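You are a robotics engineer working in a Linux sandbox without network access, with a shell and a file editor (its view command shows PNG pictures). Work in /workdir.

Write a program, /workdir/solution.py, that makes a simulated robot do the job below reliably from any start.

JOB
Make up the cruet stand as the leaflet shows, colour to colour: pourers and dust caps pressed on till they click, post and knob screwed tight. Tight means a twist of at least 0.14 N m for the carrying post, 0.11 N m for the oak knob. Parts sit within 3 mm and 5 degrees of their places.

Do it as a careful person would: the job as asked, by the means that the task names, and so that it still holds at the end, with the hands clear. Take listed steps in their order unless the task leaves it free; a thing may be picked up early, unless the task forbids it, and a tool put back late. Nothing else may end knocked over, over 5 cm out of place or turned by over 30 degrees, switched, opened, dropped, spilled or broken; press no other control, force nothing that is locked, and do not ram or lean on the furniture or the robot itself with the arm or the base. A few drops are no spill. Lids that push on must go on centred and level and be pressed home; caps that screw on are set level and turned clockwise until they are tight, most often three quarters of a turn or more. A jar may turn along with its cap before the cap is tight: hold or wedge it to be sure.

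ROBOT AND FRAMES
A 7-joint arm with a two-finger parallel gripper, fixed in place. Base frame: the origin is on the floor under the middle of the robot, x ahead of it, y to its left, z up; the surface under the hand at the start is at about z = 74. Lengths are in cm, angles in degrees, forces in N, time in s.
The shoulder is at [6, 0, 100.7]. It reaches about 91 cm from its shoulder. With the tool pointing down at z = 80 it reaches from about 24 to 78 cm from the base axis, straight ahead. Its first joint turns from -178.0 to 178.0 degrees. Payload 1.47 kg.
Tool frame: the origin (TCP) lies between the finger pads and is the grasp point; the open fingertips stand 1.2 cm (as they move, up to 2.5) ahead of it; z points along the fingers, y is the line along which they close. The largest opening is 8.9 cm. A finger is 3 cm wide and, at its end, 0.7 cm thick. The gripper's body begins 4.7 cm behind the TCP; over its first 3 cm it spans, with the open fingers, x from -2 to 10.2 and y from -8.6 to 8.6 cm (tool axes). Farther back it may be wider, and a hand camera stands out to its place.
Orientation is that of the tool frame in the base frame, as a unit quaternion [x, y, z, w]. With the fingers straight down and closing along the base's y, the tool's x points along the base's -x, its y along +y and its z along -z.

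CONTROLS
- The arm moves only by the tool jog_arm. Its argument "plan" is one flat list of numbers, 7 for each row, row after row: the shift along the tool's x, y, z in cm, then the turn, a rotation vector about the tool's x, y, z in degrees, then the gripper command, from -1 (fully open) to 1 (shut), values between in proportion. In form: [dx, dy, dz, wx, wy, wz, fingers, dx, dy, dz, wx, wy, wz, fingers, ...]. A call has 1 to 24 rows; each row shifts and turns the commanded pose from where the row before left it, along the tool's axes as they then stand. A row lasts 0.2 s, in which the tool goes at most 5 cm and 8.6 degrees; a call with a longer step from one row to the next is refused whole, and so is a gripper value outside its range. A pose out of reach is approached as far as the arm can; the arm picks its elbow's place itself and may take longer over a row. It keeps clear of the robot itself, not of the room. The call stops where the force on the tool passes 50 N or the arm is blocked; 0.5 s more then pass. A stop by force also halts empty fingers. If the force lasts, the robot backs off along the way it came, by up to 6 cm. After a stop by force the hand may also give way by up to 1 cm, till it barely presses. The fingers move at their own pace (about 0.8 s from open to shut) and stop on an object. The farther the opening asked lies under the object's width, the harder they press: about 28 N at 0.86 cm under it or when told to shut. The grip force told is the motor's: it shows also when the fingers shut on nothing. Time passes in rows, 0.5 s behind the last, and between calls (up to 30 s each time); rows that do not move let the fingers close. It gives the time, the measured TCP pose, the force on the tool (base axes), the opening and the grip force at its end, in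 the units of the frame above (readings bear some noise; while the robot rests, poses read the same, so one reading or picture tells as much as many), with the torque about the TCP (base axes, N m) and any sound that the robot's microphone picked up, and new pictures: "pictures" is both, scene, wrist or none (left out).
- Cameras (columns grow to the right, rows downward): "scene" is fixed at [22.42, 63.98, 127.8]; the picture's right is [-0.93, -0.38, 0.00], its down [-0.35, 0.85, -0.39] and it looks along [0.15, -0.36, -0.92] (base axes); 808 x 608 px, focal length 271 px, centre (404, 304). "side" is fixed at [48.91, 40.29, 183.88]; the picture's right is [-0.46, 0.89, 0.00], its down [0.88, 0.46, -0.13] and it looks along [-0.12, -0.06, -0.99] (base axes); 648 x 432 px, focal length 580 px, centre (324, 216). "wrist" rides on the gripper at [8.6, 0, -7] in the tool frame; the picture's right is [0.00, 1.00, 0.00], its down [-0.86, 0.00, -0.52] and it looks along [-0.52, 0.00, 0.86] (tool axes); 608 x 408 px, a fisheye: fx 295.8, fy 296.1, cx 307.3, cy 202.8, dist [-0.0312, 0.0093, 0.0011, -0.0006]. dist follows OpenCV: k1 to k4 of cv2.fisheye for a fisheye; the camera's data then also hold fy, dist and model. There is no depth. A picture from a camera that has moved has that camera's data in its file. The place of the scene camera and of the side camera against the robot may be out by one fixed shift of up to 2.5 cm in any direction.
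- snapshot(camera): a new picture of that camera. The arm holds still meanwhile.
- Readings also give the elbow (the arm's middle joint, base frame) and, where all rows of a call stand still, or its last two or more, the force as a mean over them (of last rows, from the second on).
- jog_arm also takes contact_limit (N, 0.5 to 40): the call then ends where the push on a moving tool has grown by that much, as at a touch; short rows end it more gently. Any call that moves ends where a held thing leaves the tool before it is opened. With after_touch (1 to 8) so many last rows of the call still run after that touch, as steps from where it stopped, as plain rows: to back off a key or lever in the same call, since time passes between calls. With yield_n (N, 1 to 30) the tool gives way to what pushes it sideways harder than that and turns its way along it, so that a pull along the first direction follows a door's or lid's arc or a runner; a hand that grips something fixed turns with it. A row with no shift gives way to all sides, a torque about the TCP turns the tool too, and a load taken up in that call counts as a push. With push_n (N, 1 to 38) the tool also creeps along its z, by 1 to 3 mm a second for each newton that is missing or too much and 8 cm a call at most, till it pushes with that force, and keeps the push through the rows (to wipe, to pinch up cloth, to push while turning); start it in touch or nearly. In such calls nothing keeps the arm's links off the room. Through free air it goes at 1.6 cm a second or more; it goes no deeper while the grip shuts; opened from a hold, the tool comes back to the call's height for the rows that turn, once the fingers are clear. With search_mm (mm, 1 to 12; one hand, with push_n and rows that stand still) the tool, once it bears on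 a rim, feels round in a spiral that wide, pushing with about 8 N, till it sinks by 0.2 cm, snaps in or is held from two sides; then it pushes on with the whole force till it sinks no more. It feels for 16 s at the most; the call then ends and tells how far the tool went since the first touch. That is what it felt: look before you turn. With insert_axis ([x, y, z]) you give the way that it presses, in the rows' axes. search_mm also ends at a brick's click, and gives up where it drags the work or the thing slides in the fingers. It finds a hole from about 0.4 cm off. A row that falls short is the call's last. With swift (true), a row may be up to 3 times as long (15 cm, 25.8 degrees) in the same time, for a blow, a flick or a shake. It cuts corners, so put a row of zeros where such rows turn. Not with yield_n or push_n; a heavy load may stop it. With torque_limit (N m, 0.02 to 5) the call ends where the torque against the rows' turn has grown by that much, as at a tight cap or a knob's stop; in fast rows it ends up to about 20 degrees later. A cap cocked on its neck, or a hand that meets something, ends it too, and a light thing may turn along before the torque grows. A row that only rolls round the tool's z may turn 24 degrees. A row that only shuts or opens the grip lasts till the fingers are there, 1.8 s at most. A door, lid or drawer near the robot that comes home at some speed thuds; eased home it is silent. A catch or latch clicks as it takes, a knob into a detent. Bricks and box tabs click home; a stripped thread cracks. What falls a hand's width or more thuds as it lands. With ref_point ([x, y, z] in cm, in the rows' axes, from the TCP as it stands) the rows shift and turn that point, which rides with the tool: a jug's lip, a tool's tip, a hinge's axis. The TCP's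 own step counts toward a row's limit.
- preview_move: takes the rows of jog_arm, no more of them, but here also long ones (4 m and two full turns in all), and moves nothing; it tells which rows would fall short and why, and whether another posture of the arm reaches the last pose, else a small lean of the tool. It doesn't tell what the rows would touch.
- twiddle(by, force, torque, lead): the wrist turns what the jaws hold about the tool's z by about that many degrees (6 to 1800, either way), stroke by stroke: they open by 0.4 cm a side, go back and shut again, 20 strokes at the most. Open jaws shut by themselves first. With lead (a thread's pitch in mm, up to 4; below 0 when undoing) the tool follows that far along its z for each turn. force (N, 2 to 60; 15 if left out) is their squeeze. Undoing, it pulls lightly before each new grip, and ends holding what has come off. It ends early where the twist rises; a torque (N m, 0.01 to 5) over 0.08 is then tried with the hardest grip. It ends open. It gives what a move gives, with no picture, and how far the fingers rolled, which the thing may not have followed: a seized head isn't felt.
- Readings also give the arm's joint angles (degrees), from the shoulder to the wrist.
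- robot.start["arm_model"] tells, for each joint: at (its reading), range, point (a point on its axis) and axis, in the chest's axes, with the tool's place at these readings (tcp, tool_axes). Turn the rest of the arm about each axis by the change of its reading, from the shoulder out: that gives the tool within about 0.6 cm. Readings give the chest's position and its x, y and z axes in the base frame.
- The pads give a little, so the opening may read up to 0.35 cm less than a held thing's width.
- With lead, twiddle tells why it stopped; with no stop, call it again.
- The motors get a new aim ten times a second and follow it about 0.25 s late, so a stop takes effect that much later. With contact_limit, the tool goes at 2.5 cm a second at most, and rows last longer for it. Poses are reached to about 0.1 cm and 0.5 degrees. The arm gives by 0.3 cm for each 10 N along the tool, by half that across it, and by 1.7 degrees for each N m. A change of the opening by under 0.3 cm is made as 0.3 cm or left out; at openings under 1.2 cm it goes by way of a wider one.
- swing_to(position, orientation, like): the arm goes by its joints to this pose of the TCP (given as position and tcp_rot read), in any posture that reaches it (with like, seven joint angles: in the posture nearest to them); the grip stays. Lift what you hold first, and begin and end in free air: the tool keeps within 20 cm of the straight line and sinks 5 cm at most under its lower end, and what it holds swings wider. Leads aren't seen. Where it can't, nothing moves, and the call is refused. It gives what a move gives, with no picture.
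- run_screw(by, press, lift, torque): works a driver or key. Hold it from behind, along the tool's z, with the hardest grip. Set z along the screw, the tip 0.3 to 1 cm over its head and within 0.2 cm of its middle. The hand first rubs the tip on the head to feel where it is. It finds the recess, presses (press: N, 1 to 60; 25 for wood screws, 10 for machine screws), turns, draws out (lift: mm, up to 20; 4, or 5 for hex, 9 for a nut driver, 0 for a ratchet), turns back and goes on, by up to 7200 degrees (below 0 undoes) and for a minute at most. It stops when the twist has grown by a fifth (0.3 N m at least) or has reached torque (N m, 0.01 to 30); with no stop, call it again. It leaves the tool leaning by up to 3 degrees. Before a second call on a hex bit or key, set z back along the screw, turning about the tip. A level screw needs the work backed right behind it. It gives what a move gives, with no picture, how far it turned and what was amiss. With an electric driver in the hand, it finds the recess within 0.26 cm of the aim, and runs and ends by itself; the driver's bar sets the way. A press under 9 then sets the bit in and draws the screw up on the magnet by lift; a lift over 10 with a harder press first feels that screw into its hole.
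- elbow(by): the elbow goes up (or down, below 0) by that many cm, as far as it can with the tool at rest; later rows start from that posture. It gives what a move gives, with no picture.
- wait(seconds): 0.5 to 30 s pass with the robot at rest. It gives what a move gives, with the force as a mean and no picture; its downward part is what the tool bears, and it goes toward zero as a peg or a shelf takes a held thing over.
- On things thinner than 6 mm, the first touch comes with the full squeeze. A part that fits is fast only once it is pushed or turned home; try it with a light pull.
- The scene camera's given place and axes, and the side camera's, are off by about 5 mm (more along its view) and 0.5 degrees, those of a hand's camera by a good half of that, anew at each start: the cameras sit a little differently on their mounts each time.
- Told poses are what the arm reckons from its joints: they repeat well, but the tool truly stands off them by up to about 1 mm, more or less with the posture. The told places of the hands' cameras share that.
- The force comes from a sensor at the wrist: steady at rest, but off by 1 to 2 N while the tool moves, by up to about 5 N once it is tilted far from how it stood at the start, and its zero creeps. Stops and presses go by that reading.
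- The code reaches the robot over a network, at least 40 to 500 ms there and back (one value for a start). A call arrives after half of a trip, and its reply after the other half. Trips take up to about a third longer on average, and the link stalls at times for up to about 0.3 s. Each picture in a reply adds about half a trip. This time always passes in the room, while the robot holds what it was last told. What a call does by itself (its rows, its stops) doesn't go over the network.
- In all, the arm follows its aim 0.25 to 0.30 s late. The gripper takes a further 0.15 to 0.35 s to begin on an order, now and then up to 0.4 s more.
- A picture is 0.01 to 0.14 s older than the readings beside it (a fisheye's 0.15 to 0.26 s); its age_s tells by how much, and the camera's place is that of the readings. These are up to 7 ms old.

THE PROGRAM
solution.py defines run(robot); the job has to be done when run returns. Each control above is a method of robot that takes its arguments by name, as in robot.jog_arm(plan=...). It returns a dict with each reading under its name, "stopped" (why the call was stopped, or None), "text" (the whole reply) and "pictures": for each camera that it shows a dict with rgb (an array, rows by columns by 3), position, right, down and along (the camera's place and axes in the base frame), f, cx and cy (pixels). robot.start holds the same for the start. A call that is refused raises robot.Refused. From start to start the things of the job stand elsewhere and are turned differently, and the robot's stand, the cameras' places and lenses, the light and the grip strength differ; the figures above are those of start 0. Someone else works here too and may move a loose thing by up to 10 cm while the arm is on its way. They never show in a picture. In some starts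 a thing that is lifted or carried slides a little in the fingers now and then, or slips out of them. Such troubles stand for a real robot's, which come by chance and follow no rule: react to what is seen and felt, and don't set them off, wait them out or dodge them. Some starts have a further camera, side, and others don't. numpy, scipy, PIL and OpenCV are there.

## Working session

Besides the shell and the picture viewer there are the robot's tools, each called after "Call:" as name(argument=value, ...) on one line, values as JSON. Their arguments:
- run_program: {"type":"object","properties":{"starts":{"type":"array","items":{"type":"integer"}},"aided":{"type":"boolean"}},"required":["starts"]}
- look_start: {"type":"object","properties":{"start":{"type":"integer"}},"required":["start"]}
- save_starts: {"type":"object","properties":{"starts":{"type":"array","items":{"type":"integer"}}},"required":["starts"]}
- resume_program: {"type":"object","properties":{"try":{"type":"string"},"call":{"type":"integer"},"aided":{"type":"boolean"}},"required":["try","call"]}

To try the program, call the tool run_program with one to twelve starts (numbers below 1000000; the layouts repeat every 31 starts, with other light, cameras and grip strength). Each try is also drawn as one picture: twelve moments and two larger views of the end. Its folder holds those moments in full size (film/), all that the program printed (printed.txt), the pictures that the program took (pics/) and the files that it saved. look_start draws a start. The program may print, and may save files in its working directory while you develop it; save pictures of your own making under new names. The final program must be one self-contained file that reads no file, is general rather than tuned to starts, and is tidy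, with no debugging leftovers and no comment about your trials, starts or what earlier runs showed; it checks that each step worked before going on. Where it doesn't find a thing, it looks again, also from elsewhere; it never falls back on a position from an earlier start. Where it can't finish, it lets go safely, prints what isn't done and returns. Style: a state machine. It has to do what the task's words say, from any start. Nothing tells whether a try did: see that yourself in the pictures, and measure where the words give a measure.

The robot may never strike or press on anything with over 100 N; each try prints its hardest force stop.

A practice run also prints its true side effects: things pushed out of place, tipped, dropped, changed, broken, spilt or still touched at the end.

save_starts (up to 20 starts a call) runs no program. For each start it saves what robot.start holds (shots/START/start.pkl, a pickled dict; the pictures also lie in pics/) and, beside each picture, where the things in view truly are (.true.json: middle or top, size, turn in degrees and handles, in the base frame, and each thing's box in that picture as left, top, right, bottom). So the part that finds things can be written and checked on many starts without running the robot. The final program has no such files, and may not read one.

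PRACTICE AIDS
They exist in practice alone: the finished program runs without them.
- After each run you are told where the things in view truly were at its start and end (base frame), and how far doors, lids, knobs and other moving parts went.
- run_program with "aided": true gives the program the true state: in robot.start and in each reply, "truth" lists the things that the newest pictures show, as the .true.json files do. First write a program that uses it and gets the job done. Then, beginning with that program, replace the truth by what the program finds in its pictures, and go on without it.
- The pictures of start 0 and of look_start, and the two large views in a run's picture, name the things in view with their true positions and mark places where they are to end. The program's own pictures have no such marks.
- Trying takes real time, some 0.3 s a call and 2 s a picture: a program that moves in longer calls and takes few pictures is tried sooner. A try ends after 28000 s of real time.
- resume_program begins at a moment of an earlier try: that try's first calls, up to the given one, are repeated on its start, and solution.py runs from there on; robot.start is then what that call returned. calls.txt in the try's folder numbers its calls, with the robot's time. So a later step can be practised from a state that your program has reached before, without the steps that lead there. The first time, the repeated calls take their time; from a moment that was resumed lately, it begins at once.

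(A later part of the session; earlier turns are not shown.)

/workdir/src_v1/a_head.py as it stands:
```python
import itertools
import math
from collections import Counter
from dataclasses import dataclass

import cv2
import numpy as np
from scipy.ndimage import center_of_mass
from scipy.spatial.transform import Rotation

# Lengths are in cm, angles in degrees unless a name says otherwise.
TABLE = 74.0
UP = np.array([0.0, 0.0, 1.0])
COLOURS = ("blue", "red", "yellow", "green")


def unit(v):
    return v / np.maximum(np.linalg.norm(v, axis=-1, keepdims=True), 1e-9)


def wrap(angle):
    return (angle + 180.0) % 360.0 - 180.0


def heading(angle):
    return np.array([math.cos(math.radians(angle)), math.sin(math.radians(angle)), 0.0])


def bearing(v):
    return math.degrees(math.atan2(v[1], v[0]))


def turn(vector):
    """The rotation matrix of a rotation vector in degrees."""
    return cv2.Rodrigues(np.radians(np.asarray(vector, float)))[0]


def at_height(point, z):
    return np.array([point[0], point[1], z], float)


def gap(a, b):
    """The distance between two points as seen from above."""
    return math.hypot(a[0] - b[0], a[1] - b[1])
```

View /workdir/tmp/a.png

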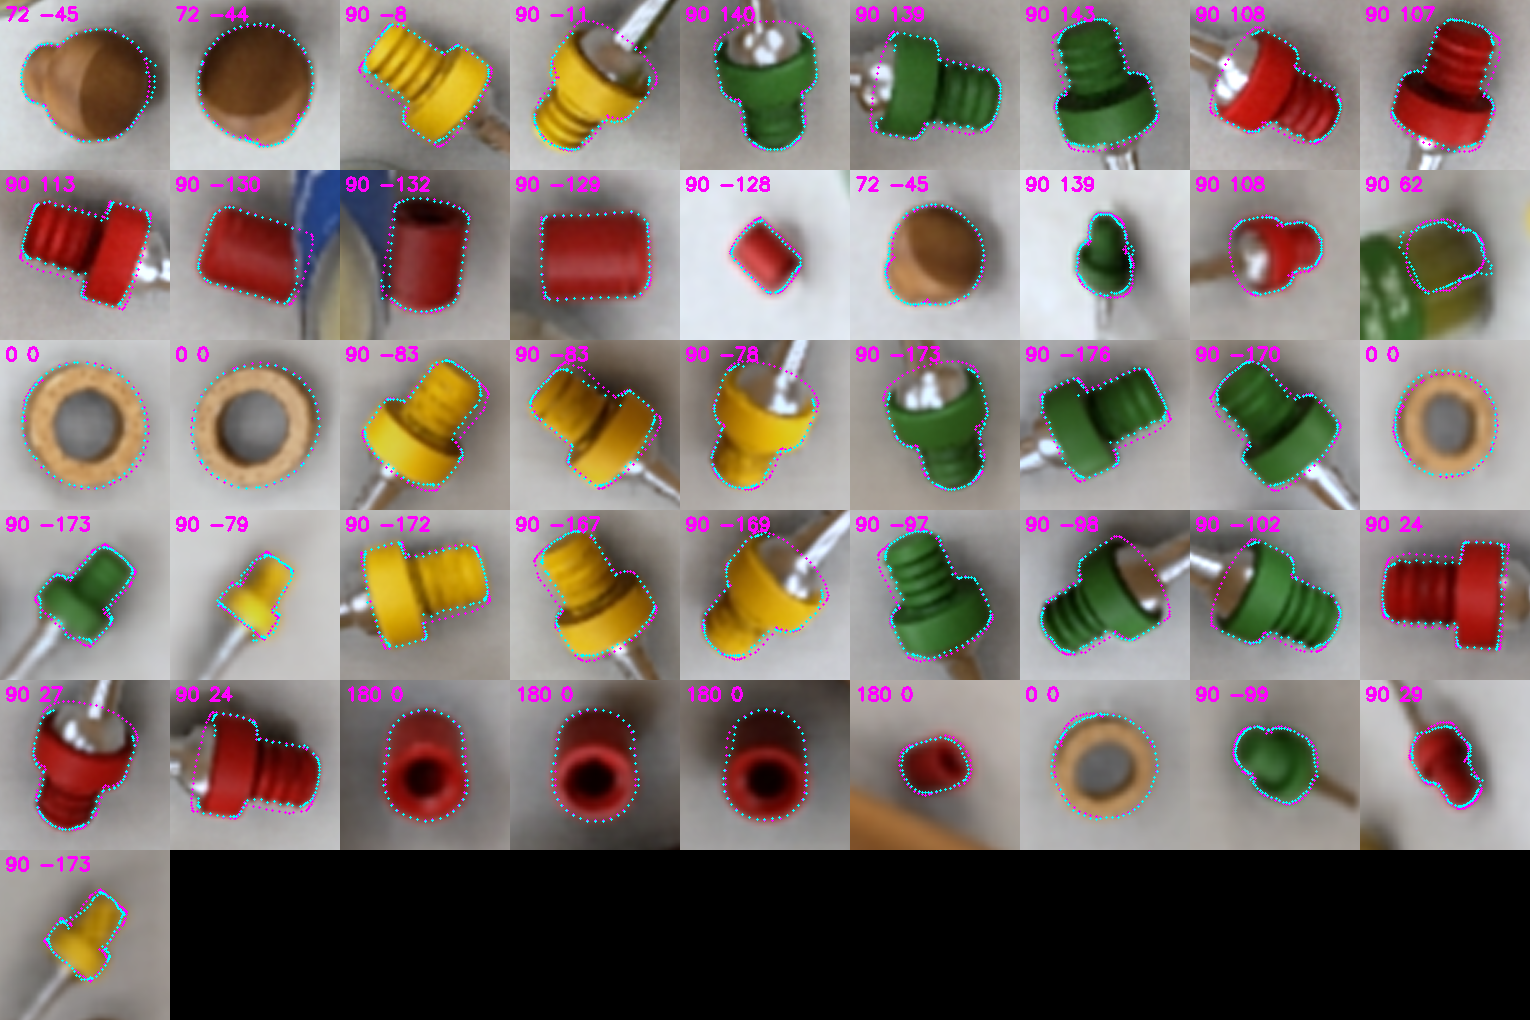

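```bash
cd /workdir && ls && wc -l src/* && cat build.sh && cat src/a_head.py src/b_vision.py
```

```text
bias.py
build.sh
cal.py
dbg.py
dev.py
dims.py
drops.py
ed.py
exp1.py
exp_drop.py
fix0.npy
fix3.npy
fixes.pkl
held.py
leaf.py
lib0.py
maps.pkl
mkfix.py
offline.py
pics
resume.py
runs
s.sh
shots
sm.py
solution.py
src
src_v1
st2.py
start0
stats.py
t1.py
t2.py
t3.py
t4.py
tmp
tools.py
   49 src/a_head.py
  198 src/b_vision.py
  242 src/c_parts.py
  130 src/d_room.py
  174 src/e_table.py
  104 src/f_arm.py
  434 src/g_job.py
 1331 total
#!/bin/bash
cd /workdir; cat src/[a-z]_*.py $1 > solution.py; python -c "import ast;ast.parse(open('/workdir/solution.py').read())"; wc -l solution.py
import itertools
import math
from collections import Counter
from dataclasses import dataclass, replace

import cv2
import numpy as np
from scipy.ndimage import center_of_mass
from scipy.spatial.transform import Rotation

# Lengths are in cm, angles in degrees unless a name says otherwise.
TABLE = 74.0
UP = np.array([0.0, 0.0, 1.0])
COLOURS = ("blue", "red", "yellow", "green")


def unit(v):
    return v / np.maximum(np.linalg.norm(v, axis=-1, keepdims=True), 1e-9)


def wrap(angle):
    return (angle + 180.0) % 360.0 - 180.0


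def heading(angle):
    return np.array([math.cos(math.radians(angle)), math.sin(math.radians(angle)), 0.0])


def bearing(v):
    return math.degrees(math.atan2(v[1], v[0]))


def turn(vector):
    """The rotation matrix of a rotation vector in degrees."""
    return cv2.Rodrigues(np.radians(np.asarray(vector, float)))[0]


def tipped(tilt, yaw):
    """The axes of something that is tilted from upright towards a bearing."""
    return turn(tilt * heading(yaw + 90))


def at_height(point, z):
    return np.array([point[0], point[1], z], float)


def gap(a, b):
    """The distance between two points as seen from above."""
    return math.hypot(a[0] - b[0], a[1] - b[1])


# ---------------------------------------------------------------- pictures

# Hue at which a tint begins, is full, begins to fade and ends; least saturation.
TINTS = {
    "red": ((-24, -14, 11, 19), 0.38),
    "wood": ((12, 21, 35, 40), 0.26),
    "yellow": ((30, 35, 56, 66), 0.38),
    "green": ((66, 82, 135, 155), 0.24),
    "blue": ((190, 205, 240, 255), 0.28),
}


class View:
    """A picture of the hand camera, balanced so that the table is white."""

    def __init__(self, picture, fix=np.zeros(6)):
        self.told_axes = np.array([picture[k] for k in ("right", "down", "along")], float).T
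        self.told_origin = np.array(picture["position"], float)
        self.focal = np.array([picture["f"], picture.get("fy", picture["f"])], float)
        self.centre = np.array([picture["cx"], picture["cy"]], float)
        self.dist = picture.get("dist") if picture.get("model") == "fisheye" else None
        self.correct(fix)
        rgb = np.asarray(picture["rgb"], np.float32)[..., :3]
        some = rgb[::4, ::4].reshape(-1, 3)
        high, low = some.max(1), some.min(1)
        pale = some[(high > 90) & (high < 252) & (high - low < 0.27 * high)]
        if len(pale) > 200:
            white = np.median(pale[pale.max(1) >= np.percentile(pale.max(1), 30)], axis=0)
        else:
            white = np.full(3, 200, np.float32)
        self.rgb = cv2.GaussianBlur(rgb / white, (0, 0), 0.6)
        hue, self.saturation, self.value = cv2.split(cv2.cvtColor(self.rgb, cv2.COLOR_RGB2HSV))
        self.hue = (hue + 60) % 360 - 60
        self.maps = {}

    def correct(self, fix):
        """Applies the camera's shift and turn on its mount."""
        self.origin = self.told_origin + self.told_axes @ fix[:3]
        self.axes = self.told_axes @ turn(fix[3:])

    def _bend(self, angle):
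        k, s = self.dist, angle * angle
        return 1 + s * (k[0] + s * (k[1] + s * (k[2] + s * k[3])))

    def project(self, points):
        d = (points - self.origin) @ self.axes
        if self.dist is None:
            return self.centre + self.focal * d[..., :2] / np.maximum(d[..., 2:], 1e-3)
        off = np.maximum(np.hypot(d[..., :1], d[..., 1:2]), 1e-9)
        angle = np.minimum(np.arctan2(off, d[..., 2:]), 1.7)
        return self.centre + self.focal * d[..., :2] * angle * self._bend(angle) / off

    def ray(self, pixels):
        flat = (np.asarray(pixels, float) - self.centre) / self.focal
        if self.dist is None:
            return unit(np.concatenate([flat, np.ones_like(flat[..., :1])], -1)) @ self.axes.T
        angle = bent = np.linalg.norm(flat, axis=-1, keepdims=True)
        for _ in range(5):
            angle = bent / self._bend(angle)
        return np.concatenate([unit(flat) * np.sin(angle), np.cos(angle)], -1) @ self.axes.T

    def hit(self, pixels, z):
        """Where the pixels' rays meet the level z; far away for rays that don't."""
        d = self.ray(pixels)
        return self.origin + d * (self.origin[2] - z) / np.maximum(-d[..., 2:], 1e-3)

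    def scale(self, point):
        """Pixels for each cm at a point."""
        return self.focal[0] / np.linalg.norm(point - self.origin)

    def tint(self, name):
        """The saturation of the pixels that have this hue."""
        if name not in self.maps:
            a, b, c, d = TINTS[name][0]
            window = np.clip(np.minimum((self.hue - a) / (b - a), (d - self.hue) / (d - c)), 0, 1)
            self.maps[name] = self.saturation * window * np.clip((self.value - 0.08) / 0.08, 0, 1)
        return self.maps[name]

    @staticmethod
    def read(image, pixels):
        """Values at an array of pixels with two leading axes; NaN outside the picture."""
        pixels = pixels.astype(np.float32)
        return cv2.remap(image, pixels[..., 0], pixels[..., 1], cv2.INTER_LINEAR, borderValue=(math.nan,) * 3)


class Shape:
    """A round part, by its profile of (radius, height) corners, anticlockwise.

    A profile of two corners is a painted band on a larger body.
    """

    def __init__(self, *profile, count=48):
        self.profile = np.array(profile, float)
        self.painted = len(profile) == 2
        self.middle = self.profile[:, 1].mean()
        self.radius = self.profile[:, 0].max()
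        self.around = np.linspace(-math.pi, math.pi, count, endpoint=False)

    def _covered(self, marks, eye):
        """Which marks have the solid itself before or behind them."""
        angle, r, z = marks[:, :3].T
        points = np.stack([r * np.cos(angle), r * np.sin(angle), z], 1)[:, None]
        sight = points + np.arange(-3, 3, 0.2)[:, None] * unit(points - eye)
        radius = np.interp(sight[..., 2], self.profile[:, 1], self.profile[:, 0], 0, 0)
        return np.any(np.hypot(sight[..., 0], sight[..., 1]) < radius - 0.12, 1)

    def outline(self, eye):
        """Points of the outline seen from eye, with their tangents and outward directions."""
        distance, towards = math.hypot(eye[0], eye[1]), math.atan2(eye[1], eye[0])
        corners, marks = self.profile, []
        steps = np.roll(corners, -1, 0) - corners
        along = unit(steps)
        normal = along[:, ::-1] * [1, -1]
        offset = normal[:, 1] * (eye[2] - corners[:, 1]) - normal[:, 0] * corners[:, 0]
        facing = normal[:, :1] * distance * np.cos(self.around) + offset[:, None] > 0
        for i, (r, z) in enumerate(corners):
            if self.painted:
                rim, out = facing[0], -along[i]
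            else:
                rim, out = facing[i] != facing[i - 1], normal[i] + normal[i - 1]
            if r > 0 and (self.painted or np.dot(along[i], normal[i - 1]) < 0):
                marks += [(a, r, z, 1, 0, 0, *out) for a in self.around[rim]]
            if abs(offset[i]) < abs(normal[i, 0]) * distance and not (self.painted and i) and normal[i, 0] > 0:
                edge = math.acos(-offset[i] / (normal[i, 0] * distance))
                length = np.linalg.norm(steps[i]) * math.sin(math.atan2(distance, abs(eye[2] - z)))
                count = round(length / self.radius * len(self.around) / (2 * math.pi))
                for share, a in itertools.product((np.arange(count) + 0.5) / max(count, 1), (edge, -edge)):
                    marks.append((a, *(corners[i] + share * steps[i]), 0, *along[i], *normal[i]))
        m = np.array(marks).reshape(-1, 8)
        if corners[0, 0] == 0:
            m = m[~self._covered(m, np.array([distance, 0, eye[2]]))]
        c, s = np.cos(m[:, 0] + towards), np.sin(m[:, 0] + towards)
        return (np.stack([m[:, 1] * c, m[:, 1] * s, m[:, 2]], 1),
                np.stack([m[:, 4] * c - m[:, 3] * s, m[:, 4] * s + m[:, 3] * c, m[:, 5]], 1),
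                np.stack([m[:, 6] * c, m[:, 6] * s, m[:, 7]], 1))


def find_edges(view, shape, tint, origin, axes, reach):
    """Looks across a shape's outline for where its tint ends.

    Gives the outline's points (in the shape's frame), their normals in the picture,
    the edges found, and for each whether it is a true edge.
    """
    points, tangents, outward = shape.outline((view.origin - origin) @ axes)
    if not len(points):
        return points, np.zeros((0, 2)), np.zeros((0, 2)), np.zeros(0, bool)
    nudged = np.stack([points, points + 0.01 * tangents, points + 0.01 * outward])
    pixels, ahead, beyond = view.project(nudged @ axes.T + origin)
    normals = unit((ahead - pixels)[:, ::-1] * [1, -1])
    normals *= np.where(np.sum(normals * (beyond - pixels), 1) < 0, -1, 1)[:, None]

    def across(image, offsets):
        return view.read(image, pixels[:, None] + offsets[..., None] * normals[:, None])

    offsets = np.arange(-reach - 1, reach + 1.1, 0.5)
    values = across(view.tint(tint), offsets)
    fall = np.nan_to_num(values[:, :-4] - values[:, 4:])
    best = np.argmax(fall * np.exp(-0.5 * (offsets[2:-2] / (1.3 * reach)) ** 2), 1)
    rows, least = np.arange(len(points)), TINTS[tint][1]
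    true = (fall[rows, best] > 0.3 * least) & (values[rows, best] > 0.8 * least)
    # The tint tells which edge it is; the plain colours tell where it lies.
    near = offsets[best + 2, None] + np.arange(-2.5, 3.1, 0.5)
    colours = np.nan_to_num(across(view.rgb, near))
    change = colours[:, 3:] - colours[:, :-3]
    steep = np.einsum("nkc,nc->nk", change, colours[:, 9] - colours[:, 2])
    weight = np.maximum(steep - 0.6 * steep.max(1, keepdims=True), 1e-9)
    shift = np.sum(weight * (near[:, :-3] + 0.75), 1) / weight.sum(1)
    return points, normals, pixels + shift[:, None] * normals, true


def settle(scene, start, spread, reaches=(6, 3, 2)):
    """Fits parameters so that the outlines of scene(parameters) lie on the edges in the pictures.

    scene gives a list of (view, shape, tint, origin, axes); spread tells how far each parameter
    may be from its start. Returns the parameters and, for each outline, the share that was found.
    """
    start, spread = np.array(start, float), np.array(spread, float)
    values, free = start.copy(), np.flatnonzero(spread)

    def misses(trial):
        return [np.sum((view.project(e[0] @ axes.T + origin) - e[2]) * e[1], 1)
                for (view, _, _, origin, axes), e in zip(scene(trial), edges)]

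    for reach in reaches:
        edges = [find_edges(*item, reach) for item in scene(values)]
        true = np.concatenate([e[3] for e in edges])
        miss = np.concatenate(misses(values))
        slope = np.stack([(np.concatenate(misses(values + 0.01 * np.eye(len(values))[i])) - miss) / 0.01
                          for i in free], 1) * spread[free]
        step, drift = np.zeros(len(free)), ((values - start)[free] / spread[free])
        for width in np.geomspace(reach, max(0.5, reach / 5), 5):
            weight = 0.5 * true / (1 + ((miss + slope @ step) / width) ** 2) ** 2
            step = -np.linalg.solve(slope.T * weight @ slope + np.eye(len(free)), slope.T * weight @ miss + drift)
        values[free] += step * spread[free]
    found = [np.sum(e[3] * np.exp(-(m / 1.2) ** 2)) / max(len(m), 1) for m, e in zip(misses(values), edges)]
    return values, np.array(found)
```

```bash
cd /workdir && cat src/c_parts.py
```

```text
# ---------------------------------------------------------------- the parts

BASE_TOP = TABLE + 2.9
WELLS = {"blue": (4.7, -4.7, 0), "red": (-4.7, -4.7, 0), "yellow": (4.7, 4.7, 0), "green": (-4.7, 4.7, 0)}
RING = Shape((3.39, 0), (2.84, 0))
LEVEL = np.eye(3)
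LEAFLET_SLOPE = math.tan(math.radians(30))


@dataclass(frozen=True)
class Kind:
    """A sort of part. Heights are of its foot, or counted up from its foot."""

    name: str
    rest: float            # where it waits
    entry: float           # where it first meets the stand
    seat: float            # where it ends
    hold: float            # the fingertips when it is gripped upright
    waist: float           # the middle of what is gripped
    width: float           # between the fingers
    body: tuple            # cylinders (radius, top) that cover it
    shape: Shape = None    # its coloured or wooden piece, as far as it shows when it waits
    area: tuple = None     # least and most of that piece that a camera sees, in cm2
    likeness: float = 0    # least share of that piece's outline to believe in it
    whole: Shape = None    # all of that piece
    tilts: tuple = (0,)    # at which it comes to rest after a fall
    torque: float = 0      # N m to screw it home
    lead: float = 0        # of its thread, in mm
    turns: float = 0       # that its thread takes
    clicks: bool = False

    @property
    def length(self):
        return self.body[-1][1]

    @property
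    def balls(self):
        """Balls (height, radius) along its axis that cover it."""
        bottoms = [0] + [top for _, top in self.body]
        return [(height, radius) for (radius, top), bottom in zip(self.body, bottoms)
                for height in np.linspace(min(bottom + radius, top), top, math.ceil((top - bottom) / 2) + 1)]

    def foot_height(self, tilt):
        """Of its foot over what it rests on at this tilt."""
        return {0: 0, 180: self.length}.get(abs(tilt), self.width / 2 - self.waist * math.cos(math.radians(tilt)))


BALL = [(round(1.9 * math.sin(a), 3), 2.87 - 1.9 * math.cos(a)) for a in np.linspace(0, math.pi, 13)]
POST = Kind("post", rest=74.5, entry=78.2, seat=76.8, hold=16.5, waist=17.7, width=2.27,
            body=((1.2, 19.0), (0.3, 20.4)), torque=0.2, lead=1.0, turns=4)
CRUET = Kind("cruet", rest=TABLE, entry=76.9, seat=75.2, hold=11.7, waist=12.7, width=2.27,
             body=((2.45, 11.0), (1.3, 13.8)), shape=Shape((2.41, 4.0), (2.42, 7.87)), area=(2, 70), likeness=0.45)
COLLAR = Kind("collar", rest=TABLE, entry=89.0, seat=86.4, hold=0.05, waist=0.6, width=3.94, body=((2.0, 1.1),),
              shape=Shape((1.27, 0.1), (1.97, 0.15), (2.02, 1.1), (1.25, 1.1)), area=(4, 16), likeness=0.6)
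POURER = Kind("pourer", rest=75.4, entry=89.0, seat=87.2, hold=1.8, waist=2.35, width=2.6,
              body=((1.3, 3.3), (0.45, 7.2)), shape=Shape((0, 2.0), (1.28, 2.0), (1.28, 2.85), (0, 2.85)),
              area=(0.8, 9), likeness=0.35, tilts=(0, 90), clicks=True,
              whole=Shape((0, 0), (0.72, 0), (0.87, 0.4), (0.87, 1.8), (1.28, 1.81), (1.28, 2.85), (0, 2.85)))
CAP = Kind("cap", rest=TABLE, entry=94.4, seat=93.0, hold=0.5, waist=0.9, width=1.47, body=((0.75, 1.8),),
           shape=Shape((0, 0), (0.71, 0), (0.74, 1.62), (0.55, 1.82), (0, 1.82), count=32),
           area=(1.1, 4.5), likeness=0.65, tilts=(0, 90, 180), clicks=True)
KNOB = Kind("knob", rest=TABLE, entry=97.2, seat=96.0, hold=1.4, waist=2.87, width=3.82, body=((1.9, 4.8),),
            shape=Shape(*BALL), area=(7, 19), likeness=0.6, whole=Shape((0, 0), (1.05, 0), (1.05, 1.3), *BALL[3:]),
            tilts=(0, 72), torque=0.16, lead=0.7, turns=6)
RACK = {"red": 0.0, "green": 4.5, "blue": 9.0, "yellow": 13.5, None: 18.8}


@dataclass(eq=False)
class Part:
    """One part; its colour is that of the well it belongs to."""

    kind: Kind
    colour: str = None
    foot: np.ndarray = None
    tilt: float = 0.0
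    yaw: float = 0.0       # the bearing towards which it is tilted
    astray: bool = False   # it was dropped or put down, and may rest any way round
    fitted: bool = False

    def __str__(self):
        return f"{self.kind.name} ({self.colour})" if self.colour else self.kind.name

    @property
    def tint(self):
        return "wood" if self.kind in (COLLAR, KNOB) else self.colour

    @property
    def shape(self):
        return self.kind.whole if self.astray and self.kind.whole else self.kind.shape

    @property
    def lies(self):
        return 45 < abs(self.tilt) < 135

    @property
    def racked(self):
        return self.kind.rest > TABLE and not self.astray

    @property
    def up(self):
        return tipped(self.tilt, self.yaw)[:, 2]

    @property
    def waist(self):
        return self.foot + self.kind.waist * self.up

    def at(self, foot, tilt=0.0, yaw=0.0):
        """The same part, thought of as being there."""
        return replace(self, foot=foot, tilt=tilt, yaw=yaw)

    def adopt(self, other):
        self.foot, self.tilt, self.yaw = other.foot, other.tilt, other.yaw

    def item(self, view):
        return view, self.shape, self.tint, self.foot, tipped(self.tilt, self.yaw)

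    def blocks(self):
        if not self.tilt:
            return [block(self.foot, radius, self.foot[2] + top) for radius, top in self.kind.body]
        centres = [(self.foot + height * self.up, radius) for height, radius in self.kind.balls]
        return [block(centre, radius, centre[2] + radius) for centre, radius in centres]


def plan_grid(x, y, z):
    return np.stack([*np.meshgrid(x, y, indexing="ij"), np.full((len(x), len(y)), z)], -1)


def spot_base(view):
    """Looks for the four coloured rings; gives x, y and turn of the base, or None."""
    grid = plan_grid(np.arange(-60, 90, 0.4), np.arange(-75, 90, 0.4), BASE_TOP)
    pixels = view.project(grid)
    radius = np.hypot(*np.mgrid[-13:14, -13:14]) * 0.4
    ring, beside = abs(radius - 3.1) < 0.45, (abs(radius - 3.1) > 0.9) & (radius < 5.2)
    kernel = np.float32(ring / ring.sum() - beside / beside.sum())
    likeness = {}
    for colour in COLOURS:
        tinted = np.clip(np.nan_to_num(view.read(view.tint(colour), pixels)) / TINTS[colour][1] * 2 - 0.7, 0, 1)
        likeness[colour] = np.clip(cv2.dilate(cv2.filter2D(tinted, -1, kernel), np.ones((3, 3))), 0, None) ** 0.5
    best, found = 0.47, None
    for yaw in range(-180, 180, 5):
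        score = sum(np.roll(likeness[c], -np.round(turn(yaw * UP) @ WELLS[c] / 0.4).astype(int)[:2], (0, 1))
                    for c in COLOURS) / 4
        if score.max() > best:
            best, found = score.max(), np.array([*grid[np.unravel_index(score.argmax(), score.shape)][:2], yaw])
    return found


def rings(view, base):
    return [(view, RING, c, at_height(base, BASE_TOP) + turn(base[2] * UP) @ WELLS[c], LEVEL) for c in COLOURS]


def calibrate(views, base):
    """Finds the base and how the camera sits on its mount, from several views of the rings."""
    def scene(values):
        for view in views:
            view.correct(values[3:])
        return [item for view in views for item in rings(view, values[:3])]

    values, found = settle(scene, [*base, 0, 0, 0, 0, 0, 0], [1, 1, 3, 0.3, 0.3, 0.6, 0.3, 0.3, 0.3], (9, 6, 4, 2, 2))
    return values[:3], values[3:], found


def shows_right_end(cap, view):
    """From 1, where the end of a cap that faces the camera is open or shut as it should be, to -1."""
    axes = tipped(cap.tilt, cap.yaw)
    facing = unit(view.origin - cap.waist) @ axes[:, 2]
    ring = np.array([heading(angle) for angle in range(0, 360, 45)])
    points = cap.foot + (np.array([0.15 * ring, 0.6 * ring]) + (facing > 0) * cap.kind.length * UP) @ axes.T
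    middle, rim = view.read(view.value, view.project(points)).mean(1)
    shut = np.clip(np.nan_to_num(middle / max(rim, 0.01), nan=0.75) / 0.2 - 3.75, -1, 1)
    return shut * np.clip(3 * facing, -1, 1)


def locate(guess, views, spread=0.5, rise=0.0):
    """Fits a part near where it is thought to be; gives it as seen, and the share of its outline in each view."""
    def posed(p):
        return guess.at(p[:3] - guess.kind.waist * tipped(guess.tilt, p[3])[:, 2], guess.tilt, p[3])

    reach = min(max(spread * max(view.scale(guess.foot) for view in views), 3), 10)
    values, found = settle(lambda p: [*map(posed(p).item, views)], [*guess.waist, guess.yaw],
                           [spread, spread, rise, 15 * guess.lies], (reach, 0.6 * reach, 2))
    seen = posed(values)
    if seen.kind is CAP and seen.astray:
        found *= [0.85 + 0.2 * shows_right_end(seen, view) for view in views]
    return seen, found


def blobs(part, view):
    """The middle and the area, in pixels, of each patch that has this part's tint."""
    tint = view.tint(part.tint)
    count, labels, boxes, _ = cv2.connectedComponentsWithStats(np.uint8(tint > TINTS[part.tint][1]))
    for label in range(1, count):
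        left, top, width, height, area = boxes[label]
        if 12 <= area <= 25000:
            window = np.s_[top:top + height, left:left + width]
            weight = np.float32(labels[window] == label)
            if part.shape.painted:
                weight = np.maximum(weight * tint[window] - 0.8 * np.percentile(tint[window][weight > 0], 95), 0)
            yield np.array(center_of_mass(weight))[::-1] + (left, top), area


def spot(part, view, plausible):
    """All ways in which the picture seems to show this part, as pairs of the part seen and how well it fits."""
    kind, shape, sightings = part.kind, part.shape, []
    stances = list(itertools.product((TABLE, BASE_TOP), kind.tilts)) if part.astray else [(kind.rest, 0)]
    for (pixel, area), (floor, tilt) in itertools.product(blobs(part, view), stances):
        middle = view.hit(pixel, floor + kind.foot_height(tilt) + shape.middle * math.cos(math.radians(tilt)))
        if shape.painted:
            middle = middle + 0.8 * shape.radius * unit(at_height(middle - view.origin, 0))
        if kind.area[0] < area / view.scale(middle) ** 2 < kind.area[1] and plausible(middle, floor):
            guesses = [part.at(middle - shape.middle * tipped(tilt, yaw)[:, 2], tilt, yaw)
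                       for yaw in range(0, 360, 30 if 0 < tilt < 180 else 360)]
            fits = [locate(guess, [view], 0.5 * shape.radius) for guess in guesses]
            sightings += sorted(((seen, found[0]) for seen, found in fits), key=lambda fit: fit[1])[-2:]
    return sightings


def spot_leaflet(views, base):
    """Finds the leaning leaflet by the layout of its print; gives its foot's middle and its bearing."""
    def patches(*boxes):
        return np.array([(aside + a * wide, height + b * high) for aside, height, wide, high in boxes
                         for a in (-1, 0, 1) for b in (-1, 0, 1)])

    printed = patches((-10, 4.5, 2.7, 2.4), (-10, 4.5, 1.5, 1.5), (10, 4, 1.7, 0.9), (15.3, 19.3, 2.5, 0.8), (-5, 19.3, 1.7, 1))
    blank = patches(*[(aside, 4.4, 2.6, 2.3) for aside in (-16.8, -3.3, 3.4, 16.8)], (-15, 12, 3, 2))
    aside, height = np.vstack([printed, blank]).T
    weights = np.concatenate([np.full(len(printed), 1.0), np.full(len(blank), -1.0)])
    inks = [cv2.GaussianBlur(np.clip((0.65 - view.rgb.min(2)) / 0.25, 0, 1) - 0.5, (0, 0), 2) for view in views]
    best = np.array([bearing(base), 26.0, 0.0])
    for spans, steps in (((60, 19, 32), (4, 1.5, 1.5)), ((4, 2, 2), (1, 0.4, 0.4))):
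        angles, depths, shifts = (middle + np.arange(-span, span + 0.1, step) for middle, span, step in zip(best, spans, steps))
        trials, scores = np.array(list(itertools.product(depths, shifts))), []
        for angle in angles:
            out, left = heading(angle), heading(angle + 90)
            sheet = aside[:, None] * left + height[:, None] * (UP + LEAFLET_SLOPE * out)
            points = at_height(base, TABLE) + (trials @ [out, left])[:, None] + sheet
            scores.append(sum(np.nan_to_num(view.read(ink, view.project(points))) for view, ink in zip(views, inks)) @ weights)
        i, j = np.unravel_index(np.argmax(scores), np.shape(scores))
        best = np.array([angles[i], *trials[j]])
    return at_height(base, TABLE) + best[1:] @ [heading(best[0]), heading(best[0] + 90)], best[0]
```

```bash
cd /workdir && cat src/d_room.py src/e_table.py
```

```text
# ---------------------------------------------------------------- room to move in
# A pose is (x, y, z, twist, pitch). At twist 0 the camera is on the side away from the
# shoulder; pitch tips the fingers towards the camera's side.

SHOULDER = np.array([6.0, 0.0, 100.7])
UPPER_ARM, FOREARM, STRETCH, FOLD = 29.8, 35.1, 63.9, 17.0
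LEAST_PITCH, MOST_PITCH = -41, 71
MAST, MAST_RADIUS = np.array([-10.5, 16.5]), 3.0
MAST_AZIMUTH = 105     # further left, the forearm passes the robot's mast only with the elbow swung right
OPEN = 8.88
MARGIN = 0.4           # the least room in which to take or fit a part
CAMERA = np.array([8.6, 0.0, -7.0])


def azimuth(points):
    points = np.asarray(points, float)
    return np.degrees(np.arctan2(points[..., 1] - SHOULDER[1], points[..., 0] - SHOULDER[0]))


def pose_at(point, twist=0.0, pitch=0.0):
    return np.array([*point[:3], twist, pitch], float)


def raised(pose, by):
    return pose + [0, 0, by, 0, 0]


def tool_axes(poses):
    yaw, pitch = np.radians(azimuth(poses) - poses[..., 3]), np.radians(poses[..., 4:5])
    level = np.stack([np.cos(yaw), np.sin(yaw), 0 * yaw], -1)
    return np.stack([level * np.cos(pitch) + UP * np.sin(pitch), np.cross(-UP, level),
                     level * np.sin(pitch) - UP * np.cos(pitch)], -1)


def between(a, b, step):
    """Poses from a (left out) to b, at most step cm and 8 degrees apart."""
    angle = abs(b[3] - a[3]) + abs(b[4] - a[4]) + 1.3 * abs(wrap(azimuth(b) - azimuth(a)))
    count = max(1, math.ceil(np.linalg.norm(b[:3] - a[:3]) / step), math.ceil(angle / 8.0))
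    return a + np.outer(np.arange(1, count + 1) / count, b - a)


def hand_balls(width):
    """Balls (x, y, z, radius) in the tool's frame that cover the hand."""
    half = width / 2
    tip = math.sqrt(5.7 ** 2 - (half - 0.8) ** 2) - 3.18
    balls = [(9.2, 0, -7.6, 2.4), (6.3, 0, -10.5, 1.5), (0, 0, -10.5, 3.8), (0, 0, -14.5, 4.6),
             (-4.5, 0, -14.5, 3.0), (0, 0, -20, 4.8), (0, 0, -25, 5.0)]
    for s in (1, -1):
        balls += [(0, 1.8 * s, -6.9, 2.3), (0, s * (half + 2.4), -5.6, 2.0), (0, s * (half / 2 + 3.6), -9, 1.8),
                  (0, s * (half + 1.0), tip - 3.6, 1.6), (0, s * (half + 0.45), tip - 0.5, 0.55)]
        balls += [(x, s * (half + 0.45), tip - back, 0.55) for x in (-1, 1) for back in (0.5, 1.7)]
    return np.array(balls, float)


def block(centre, radius, top, half=(0, 0), yaw=0):
    """An obstacle: an upright cylinder, or a box with half sides."""
    return (centre[0], centre[1], radius, top, *half, math.cos(math.radians(yaw)), math.sin(math.radians(yaw)))


def distance(blocks, points):
    """From each point to the nearest block."""
    x, y, radius, top, half_x, half_y, c, s = np.array(blocks, np.float32).reshape(-1, 8).T
    points = points.astype(np.float32)
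    dx, dy = points[..., :1] - x, points[..., 1:2] - y
    u, v = np.maximum(abs(dx * c + dy * s) - half_x, 0), np.maximum(abs(dy * c - dx * s) - half_y, 0)
    aside, above = np.maximum(np.sqrt(u * u + v * v) - radius, 0), np.maximum(points[..., 2:] - top, 0)
    return np.sqrt(np.min(aside * aside + above * above, -1, initial=1e4))


class Space:
    """Tells how much room the arm has, with its opening and its load, and finds ways."""

    def __init__(self, blocks, walls, width, load=()):
        self.blocks, self.walls = np.array(blocks), walls
        self.hand = hand_balls(width)
        self.load = np.array(load, float).reshape(-1, 4)

    def room(self, poses):
        """The least clearance at each pose; negative where the pose is out of reach."""
        axes, tcp = tool_axes(poses), poses[:, :3]
        along, out = axes[:, :, 2], at_height(-SHOULDER, 0) + tcp * [1, 1, 0]
        wrist = tcp - 24.7 * along - 7.6 * unit(out - along * np.sum(out * along, 1, keepdims=True))
        span = np.linalg.norm(wrist - SHOULDER, axis=1, keepdims=True)
        line = (wrist - SHOULDER) / span
        part = (span ** 2 + UPPER_ARM ** 2 - FOREARM ** 2) / (2 * span)
        elbow = SHOULDER + part * line + np.sqrt(np.maximum(UPPER_ARM ** 2 - part ** 2, 0)) * unit(UP - line * line[:, 2:])
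        balls = np.vstack([self.hand, self.load])
        centres = np.concatenate([tcp[:, None] + balls[:, :3] @ axes.transpose(0, 2, 1),
                                  wrist[:, None] + np.linspace(0, 0.84, 7)[:, None] * (elbow - wrist)[:, None]], 1)
        radii = np.concatenate([balls[:, 3], [6.0] + [5.2] * 6])
        things = np.minimum(distance(self.blocks, centres), self.walls(centres)) - radii
        table = (centres[..., 2] - radii - TABLE)[:, radii > 1]
        mast = np.linalg.norm(centres[:, :len(balls), :2] - MAST, axis=2) - MAST_RADIUS - balls[:, 3]
        reach = np.column_stack([STRETCH - span, span - FOLD, np.linalg.norm(out, axis=1) - 20,
                                 poses[:, 4] - LEAST_PITCH, MOST_PITCH - poses[:, 4]])
        return np.hstack([things, table, mast, MARGIN + 4 * reach]).min(1)

    def way(self, start, goal, height_cost=0.0, margin=2.0):
        """The corners of a way from start to goal that keeps this margin, except near its ends; or None."""
        ends = np.array([start, goal])
        tight = np.maximum(self.room(ends), -2)

        def clear(pairs):
            runs = [between(a, b, 2.0) for a, b in pairs]
            poses = np.vstack(runs)
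            from_ends = np.linalg.norm(poses[:, None, :3] - ends[:, :3], axis=2)
            need = np.min(tight + 0.04 * margin ** 2 * from_ends, 1, initial=margin)
            spare = self.room(poses) - need
            return np.minimum.reduceat(spare, np.cumsum([0] + [len(r) for r in runs[:-1]])) > -0.15

        def cost(a, b):
            length = np.linalg.norm(b[..., :3] - a[..., :3], axis=-1) + 0.5 * abs(b[..., 3] - a[..., 3]) / 8
            return length * (1 + height_cost * ((a[..., 2] + b[..., 2]) / 2 - TABLE))

        sides = []
        for end in ends:
            out, left = heading(azimuth(end)), heading(azimuth(end) + 90)
            levels = [z for z in {end[2], *ends[:, 2], end[2] + 3, end[2] + 8, 101, 107, 115} if z >= end[2]]
            corners = [pose_at(at_height(end[:3] + a * out + b * left, z), *end[3:])
                       for a in (0, 7, -7, -16, -27) for b in (0, 10, -10) for z in levels]
            sides.append(np.array(corners)[clear([(end, c) for c in corners])])
        first, last = sides
        order = np.argsort(cost(start, first)[:, None] + cost(first[:, None], last) + cost(last, goal), axis=None)
        for batch in np.array_split(order, len(order) // 25 + 1):
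            pairs = [(first[i // len(last)], last[i % len(last)]) for i in batch]
            for pair in itertools.compress(pairs, clear(pairs) if pairs else ()):
                return [*pair, goal]
        return None


# ---------------------------------------------------------------- what is on the table

class Table:
    """Where the base, the rack, the leaflet and the parts are, as last seen."""

    def __init__(self):
        self.base = self.rack = self.leaflet = self.held = None
        self.sides = (0.0, 0.0)
        self.homes = []
        self.parts = [Part(POST), *(Part(kind, colour) for kind in (CRUET, COLLAR, POURER, CAP) for colour in COLOURS),
                      Part(KNOB)]

    def of(self, kind, colour=None):
        return next(p for p in self.parts if p.kind is kind and p.colour == colour)

    def waiting(self, *kinds):
        return [p for p in self.parts if p.kind in kinds and not p.fitted and p is not self.held]

    def due(self):
        """The kind of part that the leaflet asks for next, or None."""
        return next((p.kind for p in self.parts if not p.fitted), None)

    def column(self, part):
        """The part and all others that belong over the same spot of the base."""
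        return [p for p in self.parts if p is part or (p.fitted and p.colour == part.colour)]

    def place_for(self, part):
        well = turn(self.base[2] * UP) @ WELLS[part.colour] if part.colour else 0
        return at_height(self.base, part.kind.seat) + well

    def furniture(self, sunk=0.0):
        """The blocks of the base and the rack."""
        blocks = [block(self.base, 0, BASE_TOP - sunk, (8.7, 8.7), self.base[2])]
        if self.rack is not None:
            blocks.append(block(self.rack + 9.5 * heading(self.rack[2]), 0, 77.1 - sunk, (12.1, 2.8), self.rack[2]))
        return blocks

    def blocks(self, skip=(), sunk=0.0):
        return self.furniture(sunk) + [block for p in self.parts if p.foot is not None and p not in (self.held, *skip)
                                       for block in p.blocks()]

    def walls(self, points):
        """From each point to the leaflet or the wall behind it."""
        foot, angle = self.leaflet
        depth, aside = (points - foot) @ heading(angle), (points - foot) @ heading(angle + 90)
        before = ((points[..., 2] - TABLE) * LEAFLET_SLOPE - depth) / math.hypot(1, LEAFLET_SLOPE)
        sheet = np.hypot(np.maximum(before, 0), np.maximum(abs(aside) - 21.5, 0))
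        return np.minimum(sheet, 18 - depth)

    def bounds(self, points):
        """The same, with the two ends of the work place."""
        aside = (points - self.leaflet[0]) @ heading(self.leaflet[1] + 90)
        return np.min([self.walls(points), aside - self.sides[0], self.sides[1] - aside], 0)

    def space(self, width, load=(), skip=(), sunk=0.0):
        return Space(self.blocks(skip, sunk), self.bounds, width, load)

    def shows(self, view, point, skip=()):
        """Whether a point is within reach and no known thing hides it."""
        sight = point + np.arange(0, 25, 0.7)[:, None] * unit(view.origin - point)
        return (20 < gap(point, SHOULDER) < 92 and self.walls(sight[:6]).min() > 0
                and distance(self.blocks(skip), sight).min() > 0)

    def free_spots(self, near):
        """Clear spots, best first. They lie between places where parts stood, and so on the table."""
        spots = np.array([a + share * (b - a) for a, b in itertools.combinations(self.homes, 2)
                          for share in (0.25, 0.5, 0.75)])
        clear = np.minimum(distance(self.blocks(), spots), self.bounds(spots))
        score = (np.minimum(clear, 14) - 0.05 * np.linalg.norm(spots - near, axis=1)
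                 - 0.3 * abs(np.linalg.norm((spots - SHOULDER)[:, :2], axis=1) - 52))
        chosen = []
        for i in np.argsort(-score):
            if clear[i] > 4 and azimuth(spots[i]) < MAST_AZIMUTH and all(gap(spots[i], s) > 6 for s in chosen):
                chosen.append(spots[i])
        return chosen

    def move_base(self, base):
        """Takes the base's new place and, if it has really moved, that of all that stands on it."""
        moved = gap(base, self.base) > 0.4 or abs(wrap(base[2] - self.base[2])) > 3
        for part in self.parts:
            if part.fitted and moved:
                arm = part.foot - at_height(self.base, 0)
                part.foot = at_height(base, 0) + turn((base[2] - self.base[2]) * UP) @ arm
        self.base = base

    def see_base(self, view):
        """Checks the base's place in a picture; tells whether it was seen."""
        for attempt in range(2):
            guess = spot_base(view) if attempt else self.base
            if guess is not None:
                base, found = settle(lambda p: rings(view, p), guess, [0.5, 0.5, 2], (7, 4, 2) if attempt else (4, 2, 2))
                if np.sort(found)[-3:].mean() > 0.3:
                    self.move_base(base)
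                    return True
        return False

    def see_rack(self, views):
        """Finds the rack, and so the post, by the row of pourers; tells whether it was seen."""
        inside = [p for p in self.waiting(POURER, POST) if p.racked]
        pourers = [p for p in inside if p.kind is POURER]

        def slotted(part, rack):
            return part.at(at_height(rack + RACK[part.colour] * heading(rack[2]), part.kind.rest))

        def fit(guess):
            rack, found = settle(lambda r: [slotted(p, r).item(view) for p in pourers for view in views],
                                 guess, [0.4, 0.4, 2], (4, 2))
            return np.sort(found.reshape(len(pourers), -1))[:, -2:].mean(), rack

        score, rack = fit(self.rack) if self.rack is not None and pourers else (0, None)
        for view in views if score < POURER.likeness else ():
            row = [(RACK[p.colour], seen.foot) for p in pourers
                   for seen, found in spot(p, view, lambda point, _: self.shows(view, point, inside)) if found > 0.25]
            for (a, first), (b, second) in itertools.product(row, row):
                if (b > a or len(pourers) == 1) and abs(gap(first, second) - (b - a)) < 0.6:
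                    yaw = bearing(second - first) if b > a else self.rack[2]
                    score, rack = max((score, rack), fit(at_height(first - a * heading(yaw), yaw)), key=lambda f: f[0])
            if score > 1.3 * POURER.likeness:
                break
        if score >= POURER.likeness:
            self.rack = rack
            for part in inside:
                part.adopt(slotted(part, rack))
        return score >= POURER.likeness

    def see_part(self, part, views, near=None):
        """Searches the pictures for a loose part, anywhere or near a point; tells whether it was seen."""
        sightings = []

        def plausible(point, floor):
            return ((near is None or gap(point, near) < 14) and self.shows(view, point, [part])
                    and (floor == TABLE or distance(self.furniture(), at_height(point, TABLE)) == 0)
                    and (part.astray or all(gap(point, seen.foot) > 0.8 for seen, _ in sightings)))

        for view in views:
            for guess, found in spot(part, view, plausible):
                if found > 0.8 * part.kind.likeness:
                    raised = guess.foot[2] - guess.kind.foot_height(guess.tilt) > TABLE + 1
                    seen, found = locate(guess, views, 0.3, float(raised))
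                    sightings.append((seen, np.sort(found)[-2:].mean()))
        sightings = [(seen, score - 0.01 * max(gap(seen.foot, self.base) - 25, 0)) for seen, score in sightings
                     if score > part.kind.likeness]
        if sightings:
            part.adopt(max(sightings, key=lambda sighting: sighting[1])[0])
        return bool(sightings)

    def identify(self, views):
        """Finds the parts whose places aren't known, the large ones first."""
        for kind in (CRUET, POURER, POST, KNOB, COLLAR, CAP):
            for part in self.waiting(kind):
                if part.foot is None and part.racked:
                    self.see_rack(views)
                elif part.foot is None and part.shape:
                    self.see_part(part, views)

    def fence(self, margin):
        """Widens the work place to this margin beyond the outermost parts."""
        foot, angle = self.leaflet
        aside = (np.array([SHOULDER] + [p.foot for p in self.parts if p.foot is not None]) - foot) @ heading(angle + 90)
        self.sides = (min(self.sides[0], aside.min() - margin), max(self.sides[1], aside.max() + margin))

    def update(self, view):
        """Follows the parts that stand on the table in a new picture; gives those that it shows."""
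        standing = [p for p in self.waiting(CRUET, KNOB, COLLAR, CAP) if p.foot is not None and not p.astray]
        shown = []
        for part in standing:
            seen, found = locate(part, [view])
            if found[0] > part.kind.likeness:
                if np.linalg.norm(seen.foot - view.origin) < 30 or gap(seen.foot, part.foot) > 0.5:
                    part.adopt(seen)
                shown.append(part)
        return shown + [p for p in standing if p not in shown and self.see_part(p, [view], p.foot)]
```

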